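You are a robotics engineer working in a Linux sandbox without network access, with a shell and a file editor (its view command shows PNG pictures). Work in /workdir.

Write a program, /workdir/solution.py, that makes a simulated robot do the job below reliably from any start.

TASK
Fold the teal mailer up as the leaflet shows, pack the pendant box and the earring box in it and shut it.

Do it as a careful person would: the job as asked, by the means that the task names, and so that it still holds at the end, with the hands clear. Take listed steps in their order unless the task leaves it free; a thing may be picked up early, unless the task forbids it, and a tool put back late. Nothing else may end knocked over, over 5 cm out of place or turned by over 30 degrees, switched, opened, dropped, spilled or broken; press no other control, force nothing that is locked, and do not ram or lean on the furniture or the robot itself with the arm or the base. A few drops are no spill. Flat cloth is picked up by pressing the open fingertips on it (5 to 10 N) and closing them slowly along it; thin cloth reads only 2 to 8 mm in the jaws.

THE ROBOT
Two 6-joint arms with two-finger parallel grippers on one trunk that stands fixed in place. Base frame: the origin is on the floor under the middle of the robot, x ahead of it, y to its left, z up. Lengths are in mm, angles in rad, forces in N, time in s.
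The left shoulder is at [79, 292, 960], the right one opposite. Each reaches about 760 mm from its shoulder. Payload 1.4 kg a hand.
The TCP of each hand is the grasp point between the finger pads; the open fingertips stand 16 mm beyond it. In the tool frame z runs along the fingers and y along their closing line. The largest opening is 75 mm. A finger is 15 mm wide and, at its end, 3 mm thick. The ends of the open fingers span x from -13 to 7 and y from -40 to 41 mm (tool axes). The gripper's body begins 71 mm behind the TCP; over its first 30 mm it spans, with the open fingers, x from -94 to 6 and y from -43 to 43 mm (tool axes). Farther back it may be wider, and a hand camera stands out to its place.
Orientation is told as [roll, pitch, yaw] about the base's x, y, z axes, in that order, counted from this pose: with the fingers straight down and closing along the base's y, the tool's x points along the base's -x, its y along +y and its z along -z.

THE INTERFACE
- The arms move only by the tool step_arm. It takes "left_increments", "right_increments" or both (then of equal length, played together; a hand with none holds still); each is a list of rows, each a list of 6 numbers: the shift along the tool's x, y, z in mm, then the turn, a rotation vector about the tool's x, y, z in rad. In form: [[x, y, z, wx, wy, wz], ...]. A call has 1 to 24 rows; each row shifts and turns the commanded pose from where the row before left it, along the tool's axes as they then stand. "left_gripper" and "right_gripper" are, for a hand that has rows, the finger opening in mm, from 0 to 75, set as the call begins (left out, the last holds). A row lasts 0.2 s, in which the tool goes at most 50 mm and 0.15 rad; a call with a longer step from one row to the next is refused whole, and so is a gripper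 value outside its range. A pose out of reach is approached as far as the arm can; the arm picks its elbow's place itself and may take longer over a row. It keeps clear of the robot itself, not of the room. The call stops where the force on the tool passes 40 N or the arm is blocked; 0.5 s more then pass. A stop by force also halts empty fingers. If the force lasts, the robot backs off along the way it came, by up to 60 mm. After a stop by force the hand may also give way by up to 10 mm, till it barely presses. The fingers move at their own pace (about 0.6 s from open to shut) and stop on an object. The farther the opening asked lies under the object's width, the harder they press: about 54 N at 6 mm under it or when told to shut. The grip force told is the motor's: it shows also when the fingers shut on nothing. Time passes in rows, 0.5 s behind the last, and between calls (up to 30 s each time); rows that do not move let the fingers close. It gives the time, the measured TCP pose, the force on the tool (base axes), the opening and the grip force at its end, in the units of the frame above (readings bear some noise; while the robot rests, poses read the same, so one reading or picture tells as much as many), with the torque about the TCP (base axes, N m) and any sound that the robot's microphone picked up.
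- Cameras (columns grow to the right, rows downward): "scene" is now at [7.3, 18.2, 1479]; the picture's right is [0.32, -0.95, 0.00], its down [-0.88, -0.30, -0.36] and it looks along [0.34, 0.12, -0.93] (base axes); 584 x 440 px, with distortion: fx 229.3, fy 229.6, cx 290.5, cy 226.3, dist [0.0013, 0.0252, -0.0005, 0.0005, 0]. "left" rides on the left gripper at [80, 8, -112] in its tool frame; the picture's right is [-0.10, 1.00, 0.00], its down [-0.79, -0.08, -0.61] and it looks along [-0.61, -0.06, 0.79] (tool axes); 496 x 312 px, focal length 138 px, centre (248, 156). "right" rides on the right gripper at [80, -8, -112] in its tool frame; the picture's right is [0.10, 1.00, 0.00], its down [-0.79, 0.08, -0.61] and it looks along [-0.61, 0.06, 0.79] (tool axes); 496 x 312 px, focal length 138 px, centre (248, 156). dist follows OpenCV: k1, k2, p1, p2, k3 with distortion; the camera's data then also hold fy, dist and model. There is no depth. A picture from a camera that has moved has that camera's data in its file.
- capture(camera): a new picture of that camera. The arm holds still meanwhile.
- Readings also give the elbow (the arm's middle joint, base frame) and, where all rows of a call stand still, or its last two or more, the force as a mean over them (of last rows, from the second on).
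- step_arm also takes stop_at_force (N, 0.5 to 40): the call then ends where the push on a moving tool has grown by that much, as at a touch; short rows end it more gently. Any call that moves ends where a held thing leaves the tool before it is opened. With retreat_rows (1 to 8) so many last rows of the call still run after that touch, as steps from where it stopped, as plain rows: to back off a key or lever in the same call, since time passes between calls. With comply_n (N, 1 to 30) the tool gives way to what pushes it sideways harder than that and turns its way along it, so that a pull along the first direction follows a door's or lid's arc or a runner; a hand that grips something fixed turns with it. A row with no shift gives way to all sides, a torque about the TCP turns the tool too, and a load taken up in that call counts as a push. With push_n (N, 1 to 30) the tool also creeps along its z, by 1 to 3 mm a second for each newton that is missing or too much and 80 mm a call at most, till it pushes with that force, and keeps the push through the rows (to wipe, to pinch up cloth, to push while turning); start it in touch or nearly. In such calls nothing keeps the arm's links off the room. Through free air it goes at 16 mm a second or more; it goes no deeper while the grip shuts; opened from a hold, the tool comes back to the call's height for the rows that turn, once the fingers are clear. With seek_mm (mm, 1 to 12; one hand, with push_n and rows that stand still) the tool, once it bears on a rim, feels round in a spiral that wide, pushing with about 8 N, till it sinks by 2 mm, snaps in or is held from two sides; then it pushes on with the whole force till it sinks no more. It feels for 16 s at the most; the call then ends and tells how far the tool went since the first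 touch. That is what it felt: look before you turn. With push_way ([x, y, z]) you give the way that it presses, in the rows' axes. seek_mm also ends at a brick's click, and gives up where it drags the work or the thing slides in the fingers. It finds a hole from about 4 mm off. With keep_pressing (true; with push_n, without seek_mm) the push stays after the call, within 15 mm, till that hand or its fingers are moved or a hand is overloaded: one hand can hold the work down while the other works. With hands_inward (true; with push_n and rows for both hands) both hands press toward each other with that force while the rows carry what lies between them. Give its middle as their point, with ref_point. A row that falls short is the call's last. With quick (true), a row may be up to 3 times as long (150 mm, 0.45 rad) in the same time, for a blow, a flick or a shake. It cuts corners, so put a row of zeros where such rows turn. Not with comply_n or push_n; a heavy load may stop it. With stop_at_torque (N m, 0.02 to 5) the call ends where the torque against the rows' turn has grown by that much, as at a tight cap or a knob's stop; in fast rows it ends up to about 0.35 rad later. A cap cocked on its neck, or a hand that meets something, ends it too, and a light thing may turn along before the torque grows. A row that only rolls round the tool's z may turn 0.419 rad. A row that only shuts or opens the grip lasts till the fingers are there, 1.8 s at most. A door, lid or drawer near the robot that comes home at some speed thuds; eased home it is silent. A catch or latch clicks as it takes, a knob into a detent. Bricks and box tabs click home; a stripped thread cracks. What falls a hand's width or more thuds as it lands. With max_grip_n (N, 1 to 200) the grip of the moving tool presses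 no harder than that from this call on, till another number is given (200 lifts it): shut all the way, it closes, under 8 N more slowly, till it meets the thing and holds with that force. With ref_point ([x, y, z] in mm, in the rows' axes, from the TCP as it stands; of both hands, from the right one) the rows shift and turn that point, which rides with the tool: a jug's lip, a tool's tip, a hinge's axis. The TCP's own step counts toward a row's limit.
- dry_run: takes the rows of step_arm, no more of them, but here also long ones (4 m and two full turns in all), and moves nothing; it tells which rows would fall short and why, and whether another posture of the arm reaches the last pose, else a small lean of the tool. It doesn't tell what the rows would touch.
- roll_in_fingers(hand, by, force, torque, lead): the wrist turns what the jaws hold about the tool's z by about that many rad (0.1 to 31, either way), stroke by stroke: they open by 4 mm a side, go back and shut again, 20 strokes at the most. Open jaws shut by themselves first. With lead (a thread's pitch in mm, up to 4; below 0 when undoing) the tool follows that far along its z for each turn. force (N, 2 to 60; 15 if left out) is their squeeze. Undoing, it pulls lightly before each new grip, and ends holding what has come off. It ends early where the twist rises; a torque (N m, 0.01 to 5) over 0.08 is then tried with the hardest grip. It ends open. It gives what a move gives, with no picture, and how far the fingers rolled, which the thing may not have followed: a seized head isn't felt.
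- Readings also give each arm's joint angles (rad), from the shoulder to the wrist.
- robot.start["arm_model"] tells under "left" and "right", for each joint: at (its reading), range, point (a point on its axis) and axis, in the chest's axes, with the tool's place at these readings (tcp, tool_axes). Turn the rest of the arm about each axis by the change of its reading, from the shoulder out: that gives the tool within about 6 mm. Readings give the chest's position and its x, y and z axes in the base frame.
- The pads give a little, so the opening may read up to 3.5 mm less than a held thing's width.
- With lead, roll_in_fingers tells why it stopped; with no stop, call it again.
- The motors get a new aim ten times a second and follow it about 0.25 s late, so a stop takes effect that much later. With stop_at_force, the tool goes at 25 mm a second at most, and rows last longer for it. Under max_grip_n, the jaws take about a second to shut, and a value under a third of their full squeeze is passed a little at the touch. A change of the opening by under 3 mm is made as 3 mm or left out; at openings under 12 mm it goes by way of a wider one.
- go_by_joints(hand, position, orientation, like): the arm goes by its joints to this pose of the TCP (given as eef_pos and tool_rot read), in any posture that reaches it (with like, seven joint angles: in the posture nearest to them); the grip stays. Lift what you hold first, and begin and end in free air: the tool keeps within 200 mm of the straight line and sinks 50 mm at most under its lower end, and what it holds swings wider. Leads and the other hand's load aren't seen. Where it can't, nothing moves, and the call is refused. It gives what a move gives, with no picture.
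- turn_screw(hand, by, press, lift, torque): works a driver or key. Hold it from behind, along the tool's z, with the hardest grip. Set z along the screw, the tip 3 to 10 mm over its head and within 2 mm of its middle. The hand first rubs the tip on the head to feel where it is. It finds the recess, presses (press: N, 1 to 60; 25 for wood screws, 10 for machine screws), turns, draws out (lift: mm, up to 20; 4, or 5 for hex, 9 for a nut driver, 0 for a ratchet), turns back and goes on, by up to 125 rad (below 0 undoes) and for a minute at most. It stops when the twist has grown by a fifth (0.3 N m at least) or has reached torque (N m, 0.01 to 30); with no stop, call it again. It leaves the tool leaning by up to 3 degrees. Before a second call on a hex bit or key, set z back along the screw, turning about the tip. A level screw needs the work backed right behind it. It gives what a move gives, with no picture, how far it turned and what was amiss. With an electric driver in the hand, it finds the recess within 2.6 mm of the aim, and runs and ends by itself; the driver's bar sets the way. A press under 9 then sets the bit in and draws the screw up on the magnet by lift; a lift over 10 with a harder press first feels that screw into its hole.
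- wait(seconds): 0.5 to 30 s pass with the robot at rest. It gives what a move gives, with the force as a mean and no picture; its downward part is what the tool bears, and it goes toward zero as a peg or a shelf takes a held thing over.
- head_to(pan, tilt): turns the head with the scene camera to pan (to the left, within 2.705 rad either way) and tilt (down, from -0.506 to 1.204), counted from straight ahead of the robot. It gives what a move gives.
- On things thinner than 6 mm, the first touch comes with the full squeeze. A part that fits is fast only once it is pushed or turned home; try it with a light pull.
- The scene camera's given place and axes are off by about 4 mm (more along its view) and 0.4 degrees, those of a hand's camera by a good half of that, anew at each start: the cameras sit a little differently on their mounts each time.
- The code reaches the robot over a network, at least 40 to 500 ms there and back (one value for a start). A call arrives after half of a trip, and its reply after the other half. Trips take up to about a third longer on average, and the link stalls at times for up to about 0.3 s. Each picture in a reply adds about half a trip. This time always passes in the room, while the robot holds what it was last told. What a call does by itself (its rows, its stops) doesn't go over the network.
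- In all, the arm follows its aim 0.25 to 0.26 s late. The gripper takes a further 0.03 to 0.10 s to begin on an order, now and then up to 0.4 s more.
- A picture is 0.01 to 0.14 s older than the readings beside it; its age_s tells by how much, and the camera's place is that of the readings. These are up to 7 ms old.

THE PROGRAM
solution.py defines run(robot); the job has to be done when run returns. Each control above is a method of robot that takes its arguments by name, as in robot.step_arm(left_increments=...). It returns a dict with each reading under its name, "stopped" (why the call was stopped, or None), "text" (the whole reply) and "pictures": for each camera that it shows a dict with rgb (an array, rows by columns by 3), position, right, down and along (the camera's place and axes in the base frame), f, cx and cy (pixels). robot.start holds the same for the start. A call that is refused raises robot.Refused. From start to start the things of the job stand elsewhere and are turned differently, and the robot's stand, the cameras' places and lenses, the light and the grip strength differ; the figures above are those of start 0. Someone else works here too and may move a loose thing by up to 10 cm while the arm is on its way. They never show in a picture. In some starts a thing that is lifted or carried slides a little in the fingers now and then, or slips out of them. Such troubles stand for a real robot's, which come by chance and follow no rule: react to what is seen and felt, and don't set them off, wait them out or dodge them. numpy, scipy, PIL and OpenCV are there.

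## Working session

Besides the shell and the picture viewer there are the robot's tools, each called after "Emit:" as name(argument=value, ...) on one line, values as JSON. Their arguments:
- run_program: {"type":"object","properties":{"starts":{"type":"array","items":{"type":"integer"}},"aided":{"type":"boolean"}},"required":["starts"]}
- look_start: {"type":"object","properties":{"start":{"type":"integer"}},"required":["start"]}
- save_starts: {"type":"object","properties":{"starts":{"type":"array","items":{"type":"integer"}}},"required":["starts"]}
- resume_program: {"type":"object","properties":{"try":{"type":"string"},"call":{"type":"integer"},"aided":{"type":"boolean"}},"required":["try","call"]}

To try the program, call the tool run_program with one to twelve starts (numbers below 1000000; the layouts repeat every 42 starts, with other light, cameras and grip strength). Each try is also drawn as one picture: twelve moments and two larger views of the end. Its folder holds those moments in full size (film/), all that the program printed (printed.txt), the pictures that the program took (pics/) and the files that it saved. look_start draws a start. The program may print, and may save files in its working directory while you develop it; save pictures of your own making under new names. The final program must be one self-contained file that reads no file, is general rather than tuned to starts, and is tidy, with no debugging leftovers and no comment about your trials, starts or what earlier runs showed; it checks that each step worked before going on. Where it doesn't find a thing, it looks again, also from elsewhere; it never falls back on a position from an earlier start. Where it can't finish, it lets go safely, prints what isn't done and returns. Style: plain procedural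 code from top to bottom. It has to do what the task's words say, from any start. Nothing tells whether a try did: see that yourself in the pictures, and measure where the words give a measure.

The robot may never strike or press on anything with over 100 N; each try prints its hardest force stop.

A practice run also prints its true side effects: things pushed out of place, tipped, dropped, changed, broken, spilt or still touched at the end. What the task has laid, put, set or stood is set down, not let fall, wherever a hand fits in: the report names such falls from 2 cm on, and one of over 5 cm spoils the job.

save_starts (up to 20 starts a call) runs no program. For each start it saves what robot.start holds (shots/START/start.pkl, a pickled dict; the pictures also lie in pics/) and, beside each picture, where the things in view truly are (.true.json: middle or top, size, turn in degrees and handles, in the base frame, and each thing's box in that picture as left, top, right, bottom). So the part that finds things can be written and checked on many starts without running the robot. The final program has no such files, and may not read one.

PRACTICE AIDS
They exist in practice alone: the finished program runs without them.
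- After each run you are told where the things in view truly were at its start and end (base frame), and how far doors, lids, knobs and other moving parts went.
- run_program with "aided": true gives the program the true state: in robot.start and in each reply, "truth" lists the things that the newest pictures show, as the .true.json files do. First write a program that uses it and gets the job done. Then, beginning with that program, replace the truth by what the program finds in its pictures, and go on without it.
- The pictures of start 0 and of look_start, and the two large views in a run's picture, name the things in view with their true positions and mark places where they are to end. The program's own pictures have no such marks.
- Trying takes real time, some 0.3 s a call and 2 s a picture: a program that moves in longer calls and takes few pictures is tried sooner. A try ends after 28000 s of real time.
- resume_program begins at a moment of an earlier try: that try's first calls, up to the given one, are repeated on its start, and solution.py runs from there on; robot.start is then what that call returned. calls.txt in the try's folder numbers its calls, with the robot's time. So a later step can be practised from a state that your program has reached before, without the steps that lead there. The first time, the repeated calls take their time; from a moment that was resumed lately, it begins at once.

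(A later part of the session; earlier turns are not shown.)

```bash
cd /workdir && cat ops.py
```

```text
from vision import *


# ---------------------------------------------------------------- holding and sliding the card

FINGERTIP = np.array([(x, y, 0) for x in (-6, 6) for y in (-2.6, 2.6)])
ELASTIC = 14.5  # degrees that a crease bends before it takes a set
SET = 0.625  # the share of a further bend that stays


def short(n): return ''.join(w[0] for w in n.split())


def look(*loose):
    estimate(pictures(), loose)
    report(loose)


def lead(R, direction):
    """How far the fingertips stand out from their middle in this direction."""
    return (FINGERTIP @ np.swapaxes(R[..., :3, :3], -1, -2) * np.asarray(direction)[..., None, :]).sum(-1).max(-1)


def set_after(bent):
    """Where a crease comes to rest after it was bent so far."""
    return SET * (bent - ELASTIC)


def pause(seconds):
    drive({hand: S['aim'][hand] for hand in HANDS}, rest=int(5 * seconds))


def home(hand):
    return pose(stance(-35 * SIDE[hand]), [300, 320 * SIDE[hand], 970])


def let_go(hand):
    """Take a holding hand off the card."""
    if S['hold'].pop(hand, None):
        move(hand, S['goal'][hand][0], speed=20)
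        move(hand, shift(0, 0, 14) @ S['goal'][hand][0] @ shift(0, 0, -20), speed=25)


def park(hand):
    let_go(hand)
    if np.linalg.norm((S['goal'][hand][0] - home(hand))[:3, 3]) > 5:
        travel(hand, home(hand))


def approach(hand, path, opening):
    """Bring a hand to the start of a path; the other goes home if it is idle and stands in the way."""
    let_go(hand)
    if other(hand) not in S['hold'] and arm_gap(hand, joints_for(hand, path), S['q'][other(hand)]).min() < 30:
        park(other(hand))
    travel(hand, path[0], opening)


def overlook(hand, point, away=130, unlike=()):
    """Point the open hand at a place, in a stance unlike those given."""
    R = stances(2500, 50)
    paths = pose(R, point - away * R[:, :3, 2])[:, None]
    cost = sum((3 * np.exp(np.trace(T[:3, :3].T @ R[:, :3, :3], axis1=1, axis2=2) - 2) for T in unlike), 2 * R[:, 2, 2])
    approach(hand, paths[rate(hand, paths, 75, None, cost, S['q'][other(hand)], ()).argmax()], 75)
    return where(hand)


def lying():
    """The panels that lie flat on the table."""
    return [name for name, frame in zip(NAMES, panels(shape({'tilt': 0}))) if frame[2, 2] > 0.996 and frame[2, 3] < TABLE + 8]


def pin_paths(figures, shapes):
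    """The shut fingers come down on a spot of the flat card and stay on it through these shapes."""
    R = stance(*figures.T[:3])
    spots = np.c_[figures[:, 3:], 2 * CARD + lead(R, [0, 0, -1])]
    contact = np.stack([pose(R, apply(frame, spots)) for frame in mailer(shapes)], 1)
    return np.concatenate([shift(0, 0, 14) @ contact[:, :1] @ shift(0, 0, -15), contact], 1)


def plan_pin(hand, spots, shapes, beside=None, apart=None):
    """The best way to pin the card within spots (low, high), clear of these shapes and of the other arm's joints meanwhile."""
    shapes, flat = np.vstack([shape(), shapes]), lying()
    beside = None if beside is None else np.vstack([beside[:1], beside[:1], beside])

    def judge(figures):
        paths, spot = pin_paths(figures, shapes), np.c_[figures[:, 3:], 0 * figures[:, 0]]
        inside = np.max([depth_in(name, apply(inv(FLAT[INDEX[name]]), spot)) for name in flat], 0)
        cost = 0.04 * figures[:, 2] + np.maximum(13 - inside, 0) + np.maximum(20 - inland(paths[..., :3, 3]).min(1), 0)
        if apart is None:
            cost += 0.04 * np.abs(figures[:, 3:] - np.mean(spots, 0)).sum(1)
        else:
            cost += 0.15 * np.maximum(200 - np.linalg.norm(figures[:, 3:] - apart, axis=1), 0)
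        return rate(hand, paths, 0, np.vstack([shape(), shapes]), cost, beside, flat)

    figures, mark = search([-270, -270, 0, *spots[0]], [180, 180, 70, *spots[1]], judge, 1000, 7)
    return mark, figures


def pin(hand, figures, force):
    """Pin the card with the shut fingers."""
    approach(hand, pin_paths(figures[None], shape()[None])[0], 0)
    look()
    contact = pin_paths(figures[None], shape()[None])[0, 1]
    settle(hand, shift(0, 0, 6) @ contact, tries=1)
    move(hand, [contact] * 3, [[0, 0, 0], [0, 0, -3], [0, 0, -force]], speed=8)
    S['hold'][hand] = 'pin'
    S['x'][19:22] = 0
    debug('pin', hand, described(where(hand)))


def toward(target, count=5, start=None):
    x = np.linspace(S['x'][:3] if start is None else start, target, count, axis=-2)
    return shape({'x': x[..., 0], 'y': x[..., 1], 'yaw': x[..., 2]})


def way_to(target, count=150):
    """A place to pass on the way to target (x, y, yaw), such that the card keeps off other things, and the room that leaves."""
    start = S['x'][:3]
    vias = start + RANDOM.uniform(0, 1, (count, 1)) * (target - start) + RANDOM.normal(0, [35, 35, 10], (count, 3))
    vias[0] = (start + target) / 2
    runs = np.concatenate([toward(vias), toward(target, start=vias)], 1)
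    gone = np.cumsum(np.linalg.norm(np.diff(runs[..., :3], axis=1) * [1, 1, 3], axis=2), 1)
    free = (card_room(runs[:, 1:]) - np.minimum(card_room(shape()) + 0.2 * gone, 25)).min(1)
    best = np.argmax(np.minimum(free, 0) - 0.05 * gone[:, -1])
    return vias[best], free[best]


def slide(target, weight=8):
    """Slide the card to another place (x, y, yaw) under both hands."""
    target = np.array(target, float)
    via, free = way_to(target)
    run, anywhere = np.vstack([toward(via, 3), toward(target, 3, via)[1:]]), ((-150, -105), (150, 205))
    first, right = plan_pin('right', anywhere, run, apart=(-70, 40))
    second, left = plan_pin('left', anywhere, run, joints_for('right', pin_paths(right[None], run)[0, 1:]), right[3:])
    debug('slide', target, via, free, first, second)
    let_go('left')
    pin('right', right, weight)
    pin('left', left, weight)
    for place in (via, target, target, target):
        paths = {}
        for hand in HANDS:
            track = apply(mailer(toward(place)) @ inv(mailer()), where(hand)[:3, 3])
            track[:, 2] = S['goal'][hand][0][2, 3]
            pull = 0.4 * weight * unit(np.gradient(track, axis=0)) - [0, 0, weight]
            paths[hand] = aim_along(hand, pose(S['goal'][hand][0], track), pull)
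        drive(paths, speed=14)
        S['x'][:3] = place
        look('x', 'y', 'yaw')
        if np.linalg.norm((S['x'][:3] - target) * [1, 1, 3]) < 15:
            break
    for hand in HANDS:
        S['goal'][hand] = pose(S['goal'][hand][0], [*where(hand)[:2, 3], S['goal'][hand][0][2, 3]]), S['goal'][hand][1]
        let_go(hand)


# ---------------------------------------------------------------- lifting a flat flap

# For each flap that is lifted by a lever: how far out its edge lies, and the stretches of that edge where it may be gripped.
EDGES = {'front wall': (62.5, [(-74, -26), (26, 74)]),
         'left front ear': (47, [(-10, 4)]), 'right front ear': (47, [(-4, 10)]), 'left back ear': (47, [(-4, 10)]), 'right back ear': (47, [(-10, 4)]),
         'left inner wall': (67.7, [(-36, -27), (27, 36)]), 'right inner wall': (67.7, [(-36, -27), (27, 36)])}


def raised(name):
    """The angle of a flap; a wall top and its inner wall count as one."""
    return angle(name) + (angle(name.replace('inner wall', 'wall top')) if 'inner' in name else 0)


def lever_paths(name, figures):
    """The open hand comes down astride a flap and rolls over its inner fingertip. Gives the paths and the flap's angles."""
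    length, stretches = EDGES[name]
    hinged = name.replace('inner wall', 'wall top')
    F, first, span = panel(hinged, shape({hinged: 0, 'tilt': 0})), max(raised(name), 0), min(length + 13, 74)
    along, way, pitch, late, to = figures.T
    along, way = np.interp(along, np.sort(np.r_[0:len(stretches), 1:len(stretches) + 1]), np.ravel(stretches)), np.sign(way)
    bent = np.radians(np.linspace(first, to, 7, axis=1))
    x, z = length * np.cos(bent) + CARD * np.sin(bent) + span - length, length * np.sin(bent) - CARD * np.cos(bent) - CARD
    roll = np.degrees(np.arctan2(z, x) - np.clip(z[:, :1] - 4, 0, 9) / span)
    pitch = pitch[:, None] + (late - pitch)[:, None] * np.linspace(0, 1, 7) ** 2
    inner = F @ shift(length - span, along[:, None], CARD + 6 * np.abs(np.sin(np.radians(pitch))))
    arc = inner @ turn(1, -roll) @ shift(np.hypot(x, z) / 2) @ turn(0, pitch) @ stance(90 * way)[:, None]
    outer = shift(0, -way * span / 2, 0)
    touch = arc[:, 0] @ outer @ turn(0, -4 * way) @ inv(outer)
    landing = shift(*(7 * F[:3, 0])) @ touch
    return np.concatenate([np.stack([shift(0, 0, 25) @ landing, landing, touch], 1), arc], 1), outer[:, :3, 3], np.degrees(bent)


def plan_lever(hand, name):
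    first = max(raised(name), 0)
    most = 50 if first < 6 else 75

    def judge(figures):
        paths, outer, bent = lever_paths(name, figures)
        along, way, pitch, late, to = figures.T
        cost = 0.3 * np.abs(pitch) + 0.1 * np.abs(late) + 0.3 * (most - to) + np.abs(along % 1 - 0.5)
        cost += np.maximum(14 - inland((paths[:, 1] @ shift(*outer.T))[:, :3, 3]), 0)
        shapes = shape({name: bent[np.argmax(to), [0, 0, 0, *range(7)]] - first + angle(name), 'tilt': 0})
        return rate(hand, paths, 2 * abs(outer[0, 1]) + 1, shapes, cost)

    figures, mark = search((0, -1, -6, -30, min(first + 30, 60)), (len(EDGES[name][1]), 1, 6, 30, most), judge, 300, 5)
    return mark, hand, figures


def lever(name, hand, figures, weight=22):
    """Lift a flat flap with one hand: one fingertip pins the card down inside the crease,
    the other grips the flap's edge, and the hand rolls over the first."""
    path, outer, bent = (part[0] for part in lever_paths(name, figures[None]))
    span, down = 2 * abs(outer[1]), np.array([0, 0, -weight])
    approach(hand, path, span + 1)
    look()
    path, outer, bent = (part[0] for part in lever_paths(name, figures[None]))
    above, landing, touch, arc = *path[:3], path[3:]
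    inward, flat = unit((touch - landing)[:3, 3]), bent[0] < 6
    settle(hand, shift(0, 0, 7) @ landing)
    sunk = shift(0, 0, -1.5 * flat)
    move(hand, [sunk @ landing, shift(*(3 * inward)) @ sunk @ touch], speed=4)
    off = (where(hand) - touch)[:3, 3]
    arc = shift(*(off * [1, 1, 0])) @ arc
    move(hand, arc[0], bearing(arc[0], -outer * (0.3 if flat else 1), down), speed=6)
    for grip in EDGES[name][0] - 7 * ('inner' in name) + np.array([3.5, 0.4, -2.7]):
        move(hand, arc[0], bearing(arc[0], -outer * (0.7 if flat else 1), down), grip=grip, max_grip_n=20, speed=3)
        if S['reply'][hand + '_grasp_force'] > 7:
            break
    widths = [S['reply'][hand + '_width'], S['reply'][hand + '_grasp_force']]
    loads = np.array([bearing(T, -outer, down + inward) for T in arc])
    for part in (slice(1, 4), slice(4, 7)):
        move(hand, arc[part], loads[part], speed=6)
        widths += [S['reply'][hand + '_width'], S['reply'][hand + '_grasp_force']]
    debug('lever', hand, short(name), int(bent[-1]), off @ mailer()[:3, :3], np.array(widths), (where(hand) - arc[-1])[:3, 3] @ mailer()[:3, :3])
    peek(hand, name)
    move(hand, shift(0, 0, 5) @ arc[-1], grip=span + 1, max_grip_n=200, speed=12)
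    move(hand, shift(0, 0, 20) @ arc[-1] @ shift(0, 0, -25), speed=20)
    rest = max(set_after(bent[-1] - 4), bent[0])
    S['x'][SLOT[name]] += rest - bent[0]
    look(name)


def lift(name, least):
    for _ in range(6):
        if raised(name) > least:
            return
        mark, hand, figures = max((plan_lever(hand, name) for hand in HANDS), key=lambda plan: plan[0])
        if mark < -15:
            raise Trouble('no hand can reach the ' + name)
        lever(name, hand, figures)
    raise Trouble('the %s does not come up' % name)


# ---------------------------------------------------------------- bending creases by pushing
# A job tells the panel to push, the spots on the flat blank where to push it and where to pin the mailer meanwhile,
# the run of the creases' angles (the first is the one to be set) and the force that they take.

def spun(R, vectors):
    """Stances turned about the room's axes by rotation vectors in degrees."""
    turns = Rotation.from_rotvec(np.radians(vectors).reshape(-1, 3)).as_matrix().reshape(vectors.shape[:-1] + (3, 3))
    return pose(turns @ R[..., :3, :3], np.zeros(3))


def push_paths(job, figures):
    """Paths that lead the shut fingers against a panel's outer face through the job's shapes, from a place clear of it.
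    Also gives how much nearer than their tips the fingers come to the panel farther back."""
    name, f = job['panel'], figures[:, None]
    frames = panel(name, shape(job['bends']))
    t = np.linspace(0, 1, len(frames))[:, None]
    spin = np.degrees(Rotation.from_matrix(frames[1:, :3, :3] @ np.swapaxes(frames[:-1, :3, :3], 1, 2)).as_rotvec())
    spin = np.cumsum(np.vstack([np.zeros(3), spin]), 0)
    R = spun(stance(f[..., 0], f[..., 1], f[..., 2]), f[..., 3:4] * spin + f[..., 4:7] * t + f[..., 7:10] * 4 * t * (1 - t))
    spots = f[..., 10:12] + np.minimum(job.get('soon', 1) * t, 1) * job.get('inward', (0, 0))
    spots = apply(inv(FLAT[INDEX[name]]), np.concatenate([spots, 0 * spots[..., :1]], -1))
    local = inv(frames) @ pose(R, (frames @ shift(spots[..., 0], spots[..., 1]))[..., :3, 3])
    balls = hand_balls(0)[:42]
    centres = apply(local, balls[:, :3])
    outside = np.maximum(-depth_in(name, centres), 0) * (np.arange(len(balls)) >= 6)
    depth = np.where(outside < balls[:, 3], centres[..., 2] + CARD + np.sqrt(np.maximum(balls[:, 3] ** 2 - outside ** 2, 0)), 0)
    paths = frames @ shift(0, 0, -depth.max(-1)) @ local
    entry = mailer()[:3, :3] @ job['entry'] if 'entry' in job else -12 * frames[0, :3, 2]
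    paths = np.concatenate([shift(*entry) @ paths[:, :1], paths], 1)
    sunk = np.maximum(TABLE + 2 + lead(paths, [0, 0, -1]) - paths[..., 2, 3], 0)
    paths[..., 2, 3] += sunk
    return paths, np.maximum((depth - 0.1 * balls[:, 2]).max(-1) - depth[..., :6].max(-1), sunk[:, 1:])


def plan_push(hand, job, beside=None, seed=None):
    """The best way for the shut fingers to do a job."""
    shapes = np.vstack([shape({'tilt': 0}), shape(job['bends'])])
    low, high = np.sort(job['spots'], 0)

    def judge(figures):
        paths, flank = push_paths(job, figures)
        cost = 0.6 * np.maximum(flank.max(1) - job.get('flank', 6), 0) + 0.01 * np.abs(figures[:, 4:10]).sum(1)
        cost += 0.03 * np.abs(figures[:, 10:] - (low + high) / 2).sum(1)
        if 'under' in job:
            back = -paths[:, 1, :3, 2] @ mailer()[:3, :3]
            cost += 0.6 * np.maximum(np.degrees(np.arctan2(back[:, 2], back @ unit(job['entry']))) - job['under'], 0)
            cost += 2 * np.maximum(lead(paths[:, 1], [0, 0, 1]) - 3.2, 0)
        return rate(hand, paths, 0, shapes, cost, beside, family(job['panel']))

    figures, mark = search([-270, -270, 0, 0, *[-40] * 3, *[-20] * 3, *low], [180, 180, 88, 1, *[40] * 3, *[20] * 3, *high], judge, 2500, 12, seed)
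    return mark, figures


def plan_fold(hand, job):
    """A push by this hand and a pin by the other that keep clear of each other."""
    def pinning(figures):
        beside = joints_for(hand, push_paths(job, figures[None])[0][0, 1:])
        return max((plan_pin(other(hand), spots, shape(job['bends']), beside) for spots in job['pins']), key=lambda plan: plan[0])

    mark, figures = plan_push(hand, job)
    held, holder = pinning(figures)
    if held < min(mark, 5):
        mark, figures = plan_push(hand, job, joints_for(other(hand), pin_paths(holder[None], shape()[None])[0, 1]), figures)
        held, holder = pinning(figures)
    debug('plan', hand, job['panel'], 'push %.1f pin %.1f' % (mark, held))
    return min(mark, held), hand, holder, figures


def push(hand, make_job, figures):
    """Bend creases with the shut fingers on a panel, and let them come back to rest."""
    approach(hand, push_paths(make_job(), figures[None])[0][0], 0)
    look()
    job = make_job()
    entry, *path = push_paths(job, figures[None])[0][0]
    path, normals = np.array(path), panel(job['panel'], shape(job['bends']))[:, :3, 2]
    crease, bent = next(iter(job['bends'].items()))
    rest = max(set_after(bent[-1]), angle(crease))
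    debug('push', hand, described(entry), described(path[0]), described(path[len(path) // 2]), described(path[-1]))
    settle(hand, shift(0, 0, 3) @ entry)
    move(hand, [entry, path[0]], speed=7)
    debug('entered', described(where(hand)), S['reply'][hand + '_force'])
    peek(hand, crease)
    for steps in np.array_split(np.arange(len(bent)), 3):
        move(hand, path[steps], job['force'] * normals[steps] * (steps[:, None] > 0), speed=10)
        debug('pushed', int(bent[steps[-1]]), described(where(hand)))
        peek(hand, crease)
    pause(job.get('hold', 2))
    steps = np.arange(len(bent) - 2, max(np.searchsorted(bent, rest - 4) - 2, -1), -1)
    move(hand, path[steps], job['force'] * normals[steps] * np.maximum(bent[steps, None] - rest, 0) / (bent[-1] - rest), speed=10)
    move(hand, shift(*(-6 * normals[steps[-1]])) @ path[steps[-1]] @ shift(0, 0, -15), speed=20)
    S['x'][SLOT[crease]] = rest
    look(crease)


def fold(hands, make_job):
    """One hand pins the mailer, the other does the job."""
    mark, hand, holder, figures = max((plan_fold(hand, make_job()) for hand in hands), key=lambda plan: plan[0])
    if mark < -25:
        raise Trouble('the hands cannot fold the ' + make_job()['panel'])
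    let_go(hand)
    pin(other(hand), holder, 23)
    push(hand, make_job, plan_push(hand, make_job(), S['q'][other(hand)], figures)[1])


def run_to(crease, most, least=0, count=8):
    return {crease: np.linspace(max(angle(crease), least), most, count), 'tilt': np.zeros(count)}


def riding(name, count=8):
    """The angles of a flap that rides on the fingers while they scoop under it."""
    return {name: np.linspace(max(angle(name), 42), max(angle(name), 30), count)}


def scoop_job(ear, most):
    x, y, wall = -SIDE[ear.split()[0]], 1 if 'back' in ear else -1, BLANK[ear][0]
    return dict(panel=wall, bends=run_to(wall, most, 4) | riding(ear), spots=[(100 * x, 90 * y), (100 * x, 93 * y)], force=2.7,
                entry=(48 * x, 0, 0), inward=(-18 * x, 8 * y), soon=4, flank=12, under=33, pins=[((-60, -15 * y - 20), (60, -15 * y + 20))])


def back_job(most=145):
    return dict(panel='lid', bends=run_to('back wall', most), spots=[(-66, 134), (30, 156)], force=1.3, pins=[((100, -40), (150, 30))])


def front_job(most=138):
    return dict(panel='front wall', bends=run_to('front wall', most, 28), spots=[(-70, -106), (70, -97)], force=2.3, inward=(0, 10),
                entry=(0, -30, -2) if angle('front wall') < 45 else (0, -12, -4),
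                pins=[((60, -10), (130, 30)), ((-130, -10), (-60, 30)), ((-60, 15), (60, 38))])


def ear_job(name, most=138):
    x, y = -SIDE[name.split()[0]], 1 if 'back' in name else -1
    return dict(panel=name, bends=run_to(name, most), spots=[(120 * x, 67 * y), (127 * x, 76 * y)], force=1.0, flank=1,
                pins=[((-50 - 20 * x, -35), (50 - 20 * x, 25))])


def side_job(side, most=98):
    x, outer = -SIDE[side], side + ' outer wall'
    job = dict(panel=outer, force=2.0, pins=[((-35 - 35 * x, -35), (35 - 35 * x, 25))])
    if angle(outer) > 30:
        return job | dict(bends=run_to(outer, most), spots=[(136 * x, -25), (144 * x, 25)])
    return job | dict(bends=run_to(outer, most, 5) | riding(side + ' inner wall'), spots=[(172 * x, -25), (177 * x, 25)], inward=(-32 * x, 0), entry=(62 * x, 0, 0), under=35)


# ---------------------------------------------------------------- rolling a side wall

BITE = np.array([60, 60, 60, 60, 50, 45, 36, 25, 12])


def bite_paths(side, figures):
    """The open fingers lay the inner wall over with one tip and come down astride the outer wall. Also gives the card's shapes."""
    x = -SIDE[side]
    outer, top, inner = (side + name for name in (' outer wall', ' wall top', ' inner wall'))
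    shapes = shape({outer: np.maximum([0, 0, 75, *[90] * 6], min(angle(outer), 90)), top: np.maximum([0, 0, 8, 14, 25, 35, 50, 70, 90], angle(top)),
                    inner: np.maximum([0, 0, 28, 45, 65, 80, 90, 90, 90], min(angle(inner), 90))})
    way, ahead, y, swing, roll = figures.T[:, :, None]
    early = np.array([1, 1, 1, 1, 0.6, 0.3, 0, 0, 0])
    R = mailer() @ turn(1, x * roll * early) @ turn(2, swing * early) @ turn(0, ahead) @ stance(90 * np.sign(way))
    tips = (panel(inner, shapes) @ shift(40, x * y, -np.array([16, 5, 5, 4, 3, 3, 2, 2, 2])))[..., :3, 3]
    return pose(R, tips - R[..., :3, 1] * np.sign(way)[..., None] * x * BITE[:, None] / 2), shapes


def plan_bite(hand, side, beside=None):
    def judge(figures):
        paths, shapes = bite_paths(side, figures)
        cost = 0.1 * np.abs(figures[:, 1:] - [10, 0, 0, 38]).sum(1)
        touching = family(side + ' outer wall') + [side + ' front ear', side + ' back ear']
        return np.min([rate(hand, paths[:, part], BITE[part[-1]], shapes[part], cost, beside, touching) for part in ([0, 2, 3], [4, 5], [6, 7])], 0)

    figures, mark = search([-1, -30, -22, -20, 25], [1, 45, 22, 20, 50], judge, 300, 5)
    return mark, hand, figures


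def bite(side):
    mark, hand, figures = max((plan_bite(hand, side) for hand in HANDS), key=lambda plan: plan[0])
    paths, shapes = bite_paths(side, figures[None])
    x = -SIDE[side]
    held, holder = plan_pin(other(hand), ((-35 - 35 * x, -35), (35 - 35 * x, 25)), shapes, joints_for(hand, paths[0]))
    debug('bite', hand, 'mark %.1f pin %.1f' % (mark, held), figures)
    let_go(hand)
    pin(other(hand), holder, 23)
    approach(hand, paths[0], BITE[0])
    look()
    path = bite_paths(side, figures[None])[0][0]
    settle(hand, path[0])
    for T, opening in zip(path[1:], BITE[1:]):
        move(hand, T, speed=8, grip=opening, max_grip_n=12)
        debug('biting', S['reply'][hand + '_width'], described(where(hand)), described(T))
        peek(hand, side + ' inner wall')
    for force in (12, 30):
        move(hand, path[-1], grip=0, max_grip_n=force, rest=2)
        debug('squeezed', S['reply'][hand + '_width'], S['reply'][hand + '_grasp_force'], described(where(hand)), S['reply'][hand + '_force'])
        peek(hand, side + ' inner wall')
    move(hand, path[-1], grip=26, max_grip_n=200)
    peek(hand, side + ' inner wall')
    move(hand, path[-1] @ shift(0, 0, -70), speed=10)
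    S['x'][[SLOT[name] for name in family(side + ' outer wall')]] = 90
    look(*family(side + ' outer wall'))


def survey():
    """Find the flat blank, and learn from it where the hands and their cameras truly are."""
    views = [prepare(name, S['robot'].start['pictures'][name]) for name in ('left', 'right', 'scene')]
    S['x'] = locate(views, S['x'], np.array([260, 300, 180]))
    S['x'] = fit(views, S['x'], S['P'] + np.diag(WANDER ** 2))[0]
    seen = {hand: [] for hand in HANDS}
    for k, spot in enumerate((60, 0, 90)):
        for hand in HANDS:
            seen[hand].append(overlook(hand, apply(mailer(), [-SIDE[hand] * spot, 30 * SIDE[hand], 0]), 170 - 35 * k, seen[hand]))
        views = pictures()
        for view in views[:2] if k == 0 else ():
            part, S['x'][part], S['P'][np.ix_(part, part)], weight = seat_camera(view)
            debug('seat', S['x'][part], weight)
        estimate(views, ())
        report(())
```

```bash
cd /workdir && cat vision.py
```

```text
from motion import *
from scipy.optimize import least_squares


# ---------------------------------------------------------------- seeing the mailer

def rim_samples():
    """Points along the panels' borders: panel, place, direction, and whether the card is cut there rather than creased."""
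    rows = []
    for i, outline in enumerate(OUTLINE):
        for a, b in zip(outline, np.roll(outline, -1, 0)):
            count = int(np.linalg.norm(b - a) / 6)
            for p in a + (b - a) * (np.arange(count)[:, None] + 0.5) / max(count, 1):
                x, y, _ = flat = apply(FLAT[i], [*p, 0])
                joined = [j for j in range(len(NAMES)) if i == PARENT[j] or j == PARENT[i]]
                creased = any(depth_in(NAMES[j], apply(inv(FLAT[j]), flat)) > -0.2 for j in joined)
                if not (abs(x) < 13 and y < -110 or abs(x) > 220 and abs(y) < 13):
                    rows.append((i, *p, *unit(b - a), not creased))
    rows = np.array(rows)
    return rows[:, 0].astype(int), rows[:, 1:3], rows[:, 3:5], rows[:, 5] > 0


def face_samples():
    grid = np.mgrid[3.5:190:14, -91:92:14].reshape(2, -1).T
    rows = [(i, *p) for i, name in enumerate(NAMES) for p in grid - [94 * (i == 0), 0] if depth_in(name, p) > 3]
    return np.array(rows)[:, 0].astype(int), np.c_[np.array(rows)[:, 1:], np.zeros(len(rows))]


RIM_PANEL, RIM_PLACE, RIM_WAY, RIM_CUT = rim_samples()
FACE_PANEL, FACE_PLACE = face_samples()


def project(view, camera, points):
    p = apply(inv(camera), points)
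    return np.where(p[..., 2:] > 15, p[..., :2] / np.maximum(p[..., 2:], 1) * view['f'] + view['centre'], -999)


def rays(view, camera, pixels):
    xy = (pixels - view['centre']) / view['f']
    return unit(np.concatenate([xy, np.ones_like(xy[..., :1])], -1) @ camera[:3, :3].T)


def sample(image, pixels):
    """The picture's values at these pixels; zero outside it."""
    flat = np.asarray(pixels, np.float32).reshape(-1, 2)
    padded = np.resize(flat, (len(flat) // 1000 + 1, 1000, 2))
    values = cv2.remap(image, padded, None, cv2.INTER_LINEAR)
    return values.reshape((-1,) + image.shape[2:])[:len(flat)].reshape(pixels.shape[:-1] + image.shape[2:])


def camera_of(view, x=None):
    """Where the camera truly stood, by the estimate x."""
    x = S['x'] if x is None else x
    name = view['name']
    seat = x[..., ARM[name] + 9 * (name in HANDS):][..., :6]
    seat = view['seat'] @ pose(Rotation.from_rotvec(np.radians(seat[..., 3:])).as_matrix(), seat[..., :3])
    return calibrated(name, view['q'], x)[..., 5, :, :] @ seat if name in HANDS else seat


def prepare(name, picture):
    """A picture made ready for measuring: its colours, how teal each pixel is, and where the robot does not hide the room."""
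    rgb, f, centre = picture['rgb'], picture['f'], np.array([picture['cx'], picture['cy']])
    if 'dist' in picture:
        given, wanted = (np.array([[f, 0, centre[0]], [0, fy, centre[1]], [0, 0, 1]]) for fy in (picture['fy'], f))
        rgb = cv2.undistort(rgb, given, np.array(picture['dist']), None, wanted)
    colour = cv2.GaussianBlur(rgb.astype(np.float32), (0, 0), 0.6)
    red, green, blue = np.moveaxis(colour, 2, 0)
    teal = np.clip((np.minimum(green, 0.5 * (green + blue)) - red) / (colour.mean(2) + 14) * 3.5 - 0.45, 0, 1)
    told = pose(np.array([picture['right'], picture['down'], picture['along']]).T, picture['position'])
    view = dict(name=name, f=f, centre=centre - 0.5, colour=colour, teal=teal, seat=told)
    if name in HANDS:
        seat = S['seat'].setdefault(name, inv(forward(name, S['q'][name])) @ told)
        S['q'][name] = inverse(name, told @ inv(seat))
        view.update(q=S['q'][name], seat=seat)
    camera = camera_of(view)
    way = rays(view, camera, np.moveaxis(np.mgrid[1.5:rgb.shape[0]:4, 1.5:rgb.shape[1]:4][::-1], 0, 2))
    hidden = np.zeros(way.shape[:2], bool)
    for hand in HANDS:
        centres, radii, _ = body(hand, S['q'][hand], S['reply'][hand + '_width'])
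        far = np.linalg.norm(centres - camera[:3, 3], axis=1)
        seen = far > radii + 40 * (hand == name)
        wide = np.arcsin((radii[seen] + (1.5 if hand == name else 7)) / (far[seen] + 7)) + 2.5 / f
        hidden |= (way @ unit(centres - camera[:3, 3])[seen].T > np.cos(wide)).any(2)
    view['open'] = cv2.resize((~hidden).astype(np.float32), rgb.shape[1::-1])
    view['open'][:3] = view['open'][-3:] = view['open'][:, :3] = view['open'][:, -3:] = 0
    return view


def first_hit(frames, eye, way):
    """For rays (K, n, 3) from the eye into K shapes: which panel each meets first, and how far off (inf for none)."""
    back = inv(frames).astype(np.float32)
    start = apply(back, eye.astype(np.float32)).astype(np.float32)[:, :, None]
    way = way.astype(np.float32)[:, None] @ np.swapaxes(back[..., :3, :3], -1, -2)
    far = -start[..., 2] / (way[..., 2] + 1e-9)
    lines = BORDER.astype(np.float32)
    outside = ((start[..., :2] + far[..., None] * way[..., :2]) @ np.swapaxes(lines[..., :2], 1, 2) + lines[:, None, :, 2]).max(-1)
    far = np.where((outside < 1.2) & (far > 0), far, np.inf)
    return far.argmin(1), far.min(1)


def rim_in_view(view, camera, frames, chosen):
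    """The chosen rim samples of K shapes as the camera sees them: their place on the panel, pixel, outward direction,
    weight (zero where hidden or not to be made out) and whether more card lies beyond them."""
    F, eye = frames[:, RIM_PANEL[chosen]], camera[:3, 3]
    place, way = RIM_PLACE[chosen], RIM_WAY[chosen]
    along = (F[..., :3, :2] @ way[:, :, None])[..., 0]
    side = np.sign(((eye - F[..., :3, 3]) * F[..., :3, 2]).sum(-1))
    normal, outward = F[..., :3, 2] * side[..., None], np.cross(along, F[..., :3, 2])
    points = (F[..., :3, :2] @ place[:, :, None])[..., 0] + F[..., :3, 3] + CARD * normal
    pixel = project(view, camera, points)
    step, aside = project(view, camera, points + along) - pixel, project(view, camera, points + outward) - pixel
    out = unit(step[..., ::-1] * [1, -1])
    across = (aside * out).sum(-1)
    out *= np.sign(across)[..., None]
    far = np.linalg.norm(points - eye, axis=-1)
    within, beyond = (first_hit(frames, eye, rays(view, camera, pixel + reach * out)) for reach in (-2.5, 2 + 2.5 * view['f'] / far[..., None]))
    seen = (within[0] == RIM_PANEL[chosen]) & (beyond[1] > far - np.where(RIM_CUT[chosen], 3, 14)) & (beyond[0] != RIM_PANEL[chosen]) | (
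        (within[0] == RIM_PANEL[chosen]) & np.isinf(beyond[1]))
    inner = np.isfinite(beyond[1])
    alike = np.abs((frames[np.arange(len(frames))[:, None], beyond[0], :3, 2] * normal).sum(-1)) > 0.9
    cut_shows = RIM_CUT[chosen] & ((outward * (eye - points)).sum(-1) / far * 3 * view['f'] / far > 0.9)
    seen &= (~inner | ~alike | cut_shows) & (np.abs(across) > 0.15) & (sample(view['open'], pixel) > 0.9)
    weight = seen * np.minimum(np.linalg.norm(step, axis=-1) * 1.2, 1) * np.where(inner & ~cut_shows, 0.5, 1)
    return np.concatenate([place + 0 * side[..., None], CARD * side[..., None]], -1), pixel, out, weight, inner


def edge_marks(view, pixel, out, inner, reach):
    """How much the picture looks like the card's edge at each half pixel within reach of these pixels."""
    steps = np.arange(-reach - 2, reach + 2.1, 0.5)
    at = pixel[..., None, :] + steps[:, None] * out[..., None, :]
    aside = 1.3 * out[..., None, ::-1] * [1, -1]
    colour, teal = (sample(view[key], at + aside) + sample(view[key], at - aside) for key in ('colour', 'teal'))
    change = np.linalg.norm(colour[..., 6:-2, :] - colour[..., 2:-6, :], axis=-1)
    change /= change + 0.3 * colour[..., :-8, 1] + 25
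    return 1.5 * change * teal[..., :-8] / 2 * (1 - np.minimum(teal[..., 7:-1], teal[..., 8:]) / 2 * np.where(inner, 0.25, 0.9)[..., None])


def fit(views, x, P):
    """The estimate and its covariance after fitting the card's edges in these views; x and P are those before."""
    start, tight, doubt = x, np.linalg.inv(P), P
    everything = np.arange(len(RIM_PANEL))
    for trust in (0.002, 0.01, 0.05, 0.25, 1, 1):
        tried = x + np.vstack([np.zeros(SIZE), 0.02 * np.eye(SIZE)])
        frames = panels(tried)
        rows = []
        for view in views:
            cameras = camera_of(view, tried)
            place, pixel, out, weight, inner = (a[0] for a in rim_in_view(view, cameras[0], frames[:1], everything))
            seen = weight > 0
            F = frames[:, RIM_PANEL[seen]]
            points = (F[..., :3, :3] @ place[seen, :, None])[..., 0] + F[..., :3, 3]
            pixels = project(view, cameras, points)
            J = ((pixels[1:] - pixels[0]) * out[seen]).sum(-1).T / 0.02
            spread = np.sqrt(((J @ doubt) * J).sum(1) + 1.5)
            reach = int(np.clip(2.5 * spread.max(initial=0), 4, 26))
            steps = np.arange(-reach, reach + 0.1, 0.5)
            marks = edge_marks(view, pixel[seen], out[seen], inner[seen], reach)
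            best = (marks * np.exp(-0.2 * (steps / spread[:, None]) ** 2)).argmax(1)
            near = np.maximum(marks - 0.75 * marks[np.arange(len(best)), best, None], 0) * (np.abs(steps - steps[best, None]) < 1.6)
            found = np.clip((marks[np.arange(len(best)), best] - 0.15) / 0.25, 0, 1)
            noise = 0.5 + 0.6 * view['f'] / np.linalg.norm(points[0] - cameras[0, :3, 3], axis=1)
            rows.append(np.c_[J, near @ steps / (near.sum(1) + 1e-9), weight[seen], found, noise, RIM_PANEL[seen]])
        rows = np.vstack(rows)
        J, (miss, weight, found, noise, owner) = rows[:, :SIZE], rows[:, SIZE:].T
        left = miss * 0
        for _ in range(5):
            agree = found / (1 + (left / (1.2 * noise * trust ** -0.25)) ** 2) ** 2
            weighted = J.T * (trust * weight * agree / (2.5 * noise) ** 2)
            doubt = np.linalg.inv(tight + weighted @ J)
            step = doubt @ (weighted @ miss - tight @ (x - start))
            left = miss - J @ step
        x = x + step
    owner = owner.astype(int)
    return x, doubt, np.bincount(owner, weight, len(NAMES)), np.bincount(owner, weight * found * (np.abs(left) < 1.6 * noise), len(NAMES))


# The estimate's doubt at the start, what is added to it from look to look, and the outline of an open finger.
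ARM_DOUBT = [1, 1.5, 1.5, 4, 2, 3, 12, 10, 6, 1.6, 1.6, 3, 0.25, 0.25, 0.25, *[0] * 6]
DOUBT = np.array([15, 15, 4, *[0.3] * 19, *ARM_DOUBT, *ARM_DOUBT, 3, 3, 5, 0.4, 0.4, 0.4])
ARM_WANDER = [*[0.03] * 6, *[0.1] * 3, *[0] * 6, 0.15, 0.25, 0.3, 0.45, 0.35, 0.35]
WANDER = np.array([2.5, 2.5, 1.0, *[1.5] * 16, 0.1, 0.2, 0.2, *ARM_WANDER, *ARM_WANDER, *[0] * 6])
PLAY = [ARM[hand] + k for hand in HANDS for k in range(15, 21)]
FINGER_LINES = np.array([[(-36.5, 38.1, -26), (-9.8, 37.5, 9.7)], [(6, 40.5, 11.1), (6, 44.8, -12.9)], [(6, 44.8, -12.9), (6, 58.9, -46.3)]])


def pictures(names=('left', 'right', 'scene')):
    return [prepare(name, S['robot'].capture(camera=name)['pictures'][name]) for name in names]


def seat_camera(view):
    """Take a hand camera's true seat from the outline of the open fingers."""
    part = ARM[view['name']] + np.arange(9, 15)
    lines = np.vstack([FINGER_LINES, FINGER_LINES[:, ::-1] * [1, -1, 1]])
    points = np.concatenate(np.linspace(lines[:, 0], lines[:, 1], 8)[1:-1])
    ahead = points + np.tile(unit(lines[:, 1] - lines[:, 0]), (6, 1))

    def seen(seat, points):
        return project(view, view['seat'] @ twist(np.r_[seat[:3], np.radians(seat[3:])]), points)

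    seat = np.zeros(6)
    for reach in (6, 4, 3):
        pixel = seen(seat, points)
        out = unit((seen(seat, ahead) - pixel)[:, ::-1] * [1, -1])
        steps = np.arange(-reach - 1, reach + 1.1, 0.25)
        light = sample(view['colour'], pixel[:, None] + steps[:, None] * out[:, None]).mean(-1)
        rise, steps = light[:, 8:] - light[:, :-8], steps[4:-4]
        near = np.maximum(rise - 0.6 * rise.max(1, keepdims=True), 0) * (np.abs(steps - steps[rise.argmax(1), None]) < 1.6)
        edge = pixel + (near @ steps / (near.sum(1) + 1e-9))[:, None] * out
        weight = np.clip((rise.max(1) - 15) / 25, 0, 1)
        found = least_squares(lambda s: np.r_[((seen(s, points) - edge) * out).sum(1) * weight / 0.6, s / DOUBT[part]], seat, loss='soft_l1')
        seat = found.x
    return part, seat, np.linalg.inv(found.jac.T @ found.jac), weight.sum()


def family(name):
    """A panel and all that hang on it."""
    return [name] + [n for child in NAMES if BLANK[child][0] == name for n in family(child)]


def varied(x, names, figures):
    shapes = np.tile(x[:22], (len(figures), 1))
    shapes[:, [SLOT[name] for name in names]] = figures
    return shapes


def locate(views, x, reach):
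    """The mailer's place, within reach (mm, mm, degrees) of x, at which its panels cover the most teal."""
    def judge(figures):
        F = panels(x)[FACE_PANEL[::3]]
        points = apply(mailer(figures) @ inv(mailer(x)), (F[:, :3, :3] @ FACE_PLACE[::3, :, None])[..., 0] + F[:, :3, 3])
        return sum(sample(cover, project(view, camera_of(view, x), points)).mean(1) for view, cover in zip(views, covers))

    covers = [cv2.GaussianBlur((view['teal'] - 0.6) * view['open'] * (2 if view['name'] == 'scene' else 1), (0, 0), 2) for view in views]
    return np.r_[search(x[:3] - reach, x[:3] + reach, judge, int(500 + np.prod(reach) / 1000), 9)[0], x[3:]]


def scan(views, x, names):
    """The angles of these creases at which the card's edges best match those in the pictures."""
    chosen = np.flatnonzero(np.isin(RIM_PANEL, [INDEX[n] for name in names for n in family(name)]))
    chosen = chosen[::len(chosen) // 70 + 1]
    before = x[[SLOT[name] for name in names]]

    def judge(figures):
        frames = panels(varied(x, names, figures))
        marks = -0.02 * np.abs(figures - before).sum(1) - np.maximum(TABLE - 4 - card_points(frames)[..., 2].min(1), 0)
        for view in views:
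            _, pixel, out, weight, inner = rim_in_view(view, camera_of(view, x), frames, chosen)
            marks += (weight * (np.minimum(edge_marks(view, pixel, out, inner, 1.5).max(-1), 0.55) - 0.25)).sum(1)
        return marks

    best = search([-8] * len(names), [150] * len(names), judge, 90 * len(names) ** 2, 2 * len(names), before)[0]
    return np.r_[varied(x, names, best[None])[0], x[22:]]


def estimate(views, loose):
    """Bring the estimate up to date. The loose creases have been worked on and may stand anywhere."""
    def merit(result):
        return (result[3] - 0.4 * result[2]).sum()

    def widened(names, by):
        return P + np.diag(np.isin(np.arange(SIZE), [SLOT[name] for name in names]) * by ** 2)

    x, P = S['x'].copy(), S['P'].copy()
    x[PLAY] = P[PLAY] = P[:, PLAY] = 0
    P += np.diag(WANDER ** 2)
    P = widened(loose, 8)
    best = fit(views, x, P)
    if best[3].sum() < 0.6 * best[2].sum():
        P = widened(['x', 'y', 'yaw', 'tilt'], 5)
        best = max(best, fit(views, x, P), fit(views, locate(views, x, np.array([50, 50, 20])), P), key=merit)
    for name in NAMES[1:]:
        if 'top' not in name and (name in loose or best[3][INDEX[name]] < 0.45 * best[2][INDEX[name]] - 1.5):
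            names = [name, name.replace('outer', 'inner')][:1 + ('outer' in name)]
            found = scan(views, best[0], names)
            if np.abs(found - best[0]).max() > 4:
                P = widened(names, 8)
                best = max(best, fit(views, np.r_[found[:22], x[22:]], P), key=merit)
    S['x'], S['P'], S['seen'], S['matched'] = best
```

```bash
cd /workdir && cat dev.py; echo ------; cat x1.py; echo ------; cat x2.py; echo ------; cat off.py fake.py embed.py mk.sh out.sh outs.sh calls.sh; ls runs | tail -20
```

```text
from ops import *
import sys, pickle, os, time
np.set_printoptions(precision=1, suppress=True, linewidth=200)
FAKE = os.environ.get('FAKE')
def debug(*a): print('%6.1f' % S['reply']['clock'], *[round(x, 1) if isinstance(x, float) else x for x in a])
def described(T):
    T = inv(mailer()) @ T; u = -T[:3, 2]; lean = np.degrees(np.arccos(np.clip(u[2], -1, 1))); to = np.degrees(np.arctan2(u[1], u[0]))
    R = turn(2, to) @ turn(1, -lean) @ turn(2, -to) @ T
    return '(%.0f %.0f %.0f|y%.0f l%.0f>%.0f)' % (*T[:3, 3], np.degrees(np.arctan2(-R[1, 0], -R[0, 0])), lean, to)
def short(n): return ''.join(w[0] for w in n.split())
def changes():
    "what has truly changed since it was last told"
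    out = []
    for n in NAMES[1:]:
        t = S['true'].get('teal mailer ' + n)
        if t and abs(t['now'] - S['told'].get(n, 0)) >= 1.5: S['told'][n] = t['now']; out.append('%s %.0f' % (short(n), t['now']))
    m = S['true'].get('teal mailer')
    if m:
        p = np.array([*m['centre'], m['yaw'], m['tilt']])
        if np.abs(p - S['told'].get('at', 0)).max() >= 2: S['told']['at'] = p; out.append('at %d,%d,%d,%d t%d' % tuple(p))
    return ' '.join(out)
def report(loose):
    if FAKE or not S['true']: return
    bad = ['%s %.0f(%.0f)' % (short(n), angle(n), S['fresh']['teal mailer ' + n]['now']) for n in NAMES[1:] if 'teal mailer ' + n in S['fresh'] and abs(angle(n) - S['fresh']['teal mailer ' + n]['now']) > 4]
    m = S['true'].get('teal mailer'); c = changes()
    d = S['x'][:3] - [*m['centre'][:2], m['yaw']] if m else S['x'][:3] * 0
    moved = np.abs(d - S.get('offset', 99)).max() > 2.5
    if moved: S['offset'] = d
    if bad or c or moved or S['matched'].sum() < .65 * S['seen'].sum(): debug('  look %d/%d' % (S['matched'].sum(), S['seen'].sum()), c, 'off %s' % d if moved else '', 'WRONG ' + ' '.join(bad) if bad else '')
    S['log'].append(dict(tag='estimate', loose=loose, x=S['x'].copy(), P=S['P'].copy()))
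    for n in NAMES[1:] if S.get('cheat') else ():
        t = S['fresh'].get('teal mailer ' + n)
        if t and abs(angle(n) - t['now']) > 6: S['x'][SLOT[n]] = t['now']
    S['fresh'] = {}
def true_things():
    T = S['true']
    for n, key in (('order board', 'board'), ('mailer leaflet', 'leaflet'), ('pendant box', 'pendant'), ('earring box', 'earring')):
        if n in T: S['things'][key] = shift(*T[n]['centre']) @ turn(2, T[n]['yaw']), np.array(T[n]['size']) / 2
    if 'mailer leaflet' in T:
        t = T['mailer leaflet']
        S['things']['leaflet'] = shift(*t['centre']) @ turn(2, t['yaw']) @ turn(0, 54) @ shift(0, 0, -58), np.array([210, 164, 60.])
    if 'order board' not in T and 'pendant box' in T and 'earring box' in T and 'board' not in S['things']:
        a, b = np.array(T['pendant box']['centre']), np.array(T['earring box']['centre'])
        S['things']['board'] = shift(*(a + b)[:2] / 2, 746) @ turn(2, np.degrees(np.arctan2(*(a - b)[1::-1]))), np.array([100, 60, 6.])
def peek(hand, name, tell=True):
    if FAKE: S['true'].setdefault('teal mailer ' + name, {'now': 0})
    if FAKE or not S['true']: return
    S['fresh'] = {}; S['robot'].capture(camera=hand)
    if 'teal mailer ' + name not in S['fresh']: S['robot'].capture(camera='scene')
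    if 'teal mailer ' + name not in S['fresh']: S['robot'].capture(camera=other(hand))
    c = tell and changes()
    if c: print('         peek', c)
    S['fresh'] = {}
class Counted:
    def __init__(s, r): s.r = r
    def __getattr__(s, k):
        v = getattr(s.r, k)
        if k in ('start', 'Refused'): return v
        def call(**a):
            S['calls'] += 1
            r = v(**a)
            if FAKE: return r
            with open('texts.txt', 'a') as f: print('##', S['calls'], k, {n: len(x) if 'increm' in n else x for n, x in a.items()}, '\n' + r['text'], file=f)
            for l in r['text'].split('\n'):
                if any(w in l.lower() for w in ('click', 'sound', 'thud')): debug('SOUND', l)
            if k == 'capture':
                new = {t['name']: t for t in r.get('truth') or []}; S['true'].update(new); S['fresh'].update(new)
                S['log'].append(dict(tag='pic', cam=a['camera'], pic=r['pictures'][a['camera']], truth=r.get('truth'), q=dict(S['q']), x=S['x'].copy(), seat=dict(S['seat']), r={k: v for k, v in S['reply'].items() if k != 'pictures'}))
            return r
        return call
if FAKE:
    def look(*loose): pass
    def survey():
        m = S['true']['teal mailer']; S['x'][:3] = *m['centre'][:2], m['yaw']
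def begin(robot):
    if not FAKE: sys.stdout = open('out.txt', 'w', buffering=1)
    S.update(robot=Counted(robot), calls=0, x=np.r_[380, 70, -45, np.zeros(SIZE - 3)], P=np.diag(DOUBT ** 2), things={}, hold={}, lost=set(), seat={}, edge=np.array([.707, .707, 270 * .707]), log=[], told={}, fresh={})
    S['true'] = {t['name']: t for t in robot.start.get('truth') or []}
    note(robot.start)
    S['aim'] = dict(S['q']); S['sent'] = dict(S['q']); S['trail'] = {h: np.zeros(6) for h in HANDS}; S['bias'] = {h: np.zeros(6) for h in HANDS}; S['goal'] = {h: (where(h), np.zeros(6)) for h in HANDS}
    S['opening'] = {h: float(round(S['reply'][h + '_width'])) for h in HANDS}
    true_things()
def checkpoint(name):
    "the state, to be embedded for resume_program"
    note(S['robot'].wait(seconds=.5)) if not S['hold'] else pause(.4)
    pickle.dump({k: v for k, v in S.items() if k not in ('robot', 'log', 'reply')}, open('state_%s.pkl' % name, 'wb'))
    debug('CHECKPOINT', name, 'call', S['calls'])
def resume(robot):
    import base64
    if not FAKE: sys.stdout = open('out.txt', 'w', buffering=1)
    S.update(pickle.loads(base64.b64decode(STATE)), robot=Counted(robot), log=[])
    if FAKE:
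        robot.G = globals(); robot.T = {h: forward(h, S['sent'][h]) for h in HANDS}; robot.w = dict(S['opening']); note(robot.reply())
    else: note(robot.start)
def run(robot):
    t = time.time()
    try: job(robot)
    except Exception:
        import traceback; traceback.print_exc(file=sys.stdout)
    debug('END real %d cpu %d' % (time.time() - t, time.process_time()))
    if not FAKE: pickle.dump(S['log'], open('log.pkl', 'wb'))
------
from dev import *
def job(robot):
    begin(robot); S['cheat'] = True
    survey()
    slide((405, 70, -73))
    for n in ('right inner wall', 'left inner wall', 'left back ear', 'right front ear'): lift(n, 13)
    checkpoint('a')
    fold(['right'], lambda: scoop_job('right front ear', 138))
    checkpoint('b')
    fold(['left'], lambda: scoop_job('left back ear', 105))
    fold(['left'], back_job)
    checkpoint('c')
------
from dev import *
def job(robot):
    resume(robot)
    lift('front wall', 13)
    fold(['left'], lambda: scoop_job('left back ear', 105))
    checkpoint('b')
    fold(['left'], back_job)
    checkpoint('c')
------
"offline planning: from off import *; load(run, name) or fresh(start)"
import os; os.environ['FAKE']='1'
import ops, dev, pickle, glob, builtins, util
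from dev import *
import motion, model, vision
def load(run,name):
    S.update(pickle.load(open(glob.glob('/workdir/runs/%03d*/state_%s.pkl'%(run,name))[0],'rb'))); S['reply']={'clock':0,'text':''}
def fresh(n=15,things=True):
    class R: start=util.start(n)
    R.start['truth']=list(util.truth(n).values()); begin(R); m=S['true']['teal mailer']; S['x'][:3]=*m['centre'][:2],m['yaw']
    if not things: S['things']={}; S['edge']=np.array([1,0,0.])
for m in (ops,motion,vision): m.debug=lambda *a: None; m.described=described
def put(**k):
    for n,v in k.items():
        n={short(m):m for m in NAMES[1:]}.get(n,n); S['x'][SLOT[n]]=v
def why(hand,path,shapes,opening=0,touching=.3):
    q=joints_for(hand,path); c,r,b=body(hand,q,opening); slack=np.maximum(0,16-.3*b)*touching-r
    d=card_distance(panels(np.atleast_2d(shapes)),c)+slack
    k=np.unravel_index(d.argmin(),d.shape)
    lim=np.minimum(q-LOW,HIGH-q); j=np.unravel_index(lim.argmin(),lim.shape)
    return 'table %.0f card %.0f(%s step %d ball %d h%.0f) plate %.0f joint%d %.0f(step %d) '%((c[...,2]-TABLE+slack).min(),d.min(),short(NAMES[k[1]]),k[0],k[2],b[k[2]],(plate_distance(c)-r-12)[...,4:].min(),j[1],lim.min(),j[0])+' '.join('%s %.0f'%(n,(box_distance(c,*t)+slack).min()) for n,t in S['things'].items() if n in('board','leaflet'))
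"ideal dummy robot: runs solution.py offline"
import sys,runpy,os,json,time
import util
from kin import *
class Fake:
    class Refused(Exception): pass
    def __init__(s,n):
        s.start=util.start(n);s.start['truth']=list(util.truth(n).values())
        s.T={h:reading(s.start,h) for h in HANDS};s.n=0;s.t=0;s.w={h:75 for h in HANDS}
    def reply(s):
        r=dict(stopped=None,text='',clock=s.t)
        for h in HANDS:
            T=s.T[h]
            G=s.G['S']
            if np.any(G['goal'][h][1]) if 'goal' in G else False: T=forward(h,s.G['joints_for'](h,G['goal'][h][0]))
            elif 'aim' in G: T=forward(h,G['aim'][h])
            r[h+'_eef_pos']=T[:3,3]*1;r[h+'_tool_rot']=Rotation.from_matrix((T@DOWN)[:3,:3]).as_euler('xyz');r[h+'_force']=[0,0,0];r[h+'_width']=max(2.6,s.w[h]);r[h+'_grasp_force']=0;r[h+'_ft_torque']=[0,0,0]
        return r
    def step_arm(s,**k):
        s.n+=1;s.t+=.7
        for i in range(max(len(k.get(h+'_increments',[])) for h in HANDS)):
            s.t+=.2
            for h in HANDS:
                if h+'_increments' in k:
                    r=k[h+'_increments'][i];s.T[h]=s.T[h]@twist(r);s.w[h]=k.get(h+'_gripper',s.w[h])
                    assert np.linalg.norm(r[:3])<50 and np.linalg.norm(r[3:])<.15,r
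        return s.reply()
    def go_by_joints(s,**k): return s.reply()
    def wait(s,**k): return s.reply()
    def capture(s,camera): return dict(pictures=s.start['pictures'],truth=s.start['truth'])
f=Fake(int(sys.argv[1]));os.chdir('/workdir/tmp');os.environ['FAKE']='1'
f.G={};exec(compile(open('/workdir/solution.py').read(),'solution.py','exec'),f.G);t=time.time();f.G['run'](f);print('calls',f.n,'cpu',round(time.time()-t))
"embed.py RUN name -> state.py"
import sys,base64,glob,pickle
r=glob.glob('/workdir/runs/%s*'%sys.argv[1].zfill(3))[0]
b=open('%s/state_%s.pkl'%(r,sys.argv[2]),'rb').read()
open('/workdir/state.py','w').write('STATE = %r\n'%base64.b64encode(b))
print(r.split('/')[-1],'call',pickle.loads(b)['calls'])
#!/bin/bash
# usage: mk.sh files...   (concatenated into solution.py, local imports dropped)
cd /workdir; cat "$@" | grep -v '^from \(kin\|model\|motion\|ops\|dev\|vision\|steps\) import' > solution.py; python3 -m py_compile solution.py
#!/bin/bash
cd /workdir; R=${2:-$(ls -d runs/* | tail -1)}; echo $R; cut -c1-${1:-200} $R/out.txt
#!/bin/bash
# outs.sh N [pattern] [width]: the last N runs' out.txt
cd /workdir; for R in $(ls -d runs/* | tail -$1); do echo $R; grep -E "${2:-.}" $R/out.txt | cut -c1-${3:-200}; done
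#!/bin/bash
# calls.sh rundir hand from to [regex of readings]
awk -v h=$2 -v a=$3 -v b=$4 -v pat="${5:-eef_pos|force|ft_torque|width|grasp_force}" '/^## /{n=$2; if(n>=a&&n<=b&&$3!="capture"){s=$0; gsub(/_increments|step_arm|[{}\047]/,"",s); printf "\n%s | ",substr(s,4,60)}} n>=a&&n<=b&&$0~("^"h"_("pat"):"){sub(/^[a-z]*_[a-z_ ]*: /,""); printf "%s ",$0} n>=a&&n<=b&&/^stopped|reach/{printf "%s ",substr($0,1,100)}' /workdir/runs/$1*/texts.txt; echo
047_start141
047_start15
047_start183
047_start225
047_start57
047_start99
048_start15
049_start15
050_start15
051_start15
052_start15
052_start57
052_start99
053_start15
054_start15
055_start15
055_start57
056_start15
057_start15
058_start15
```

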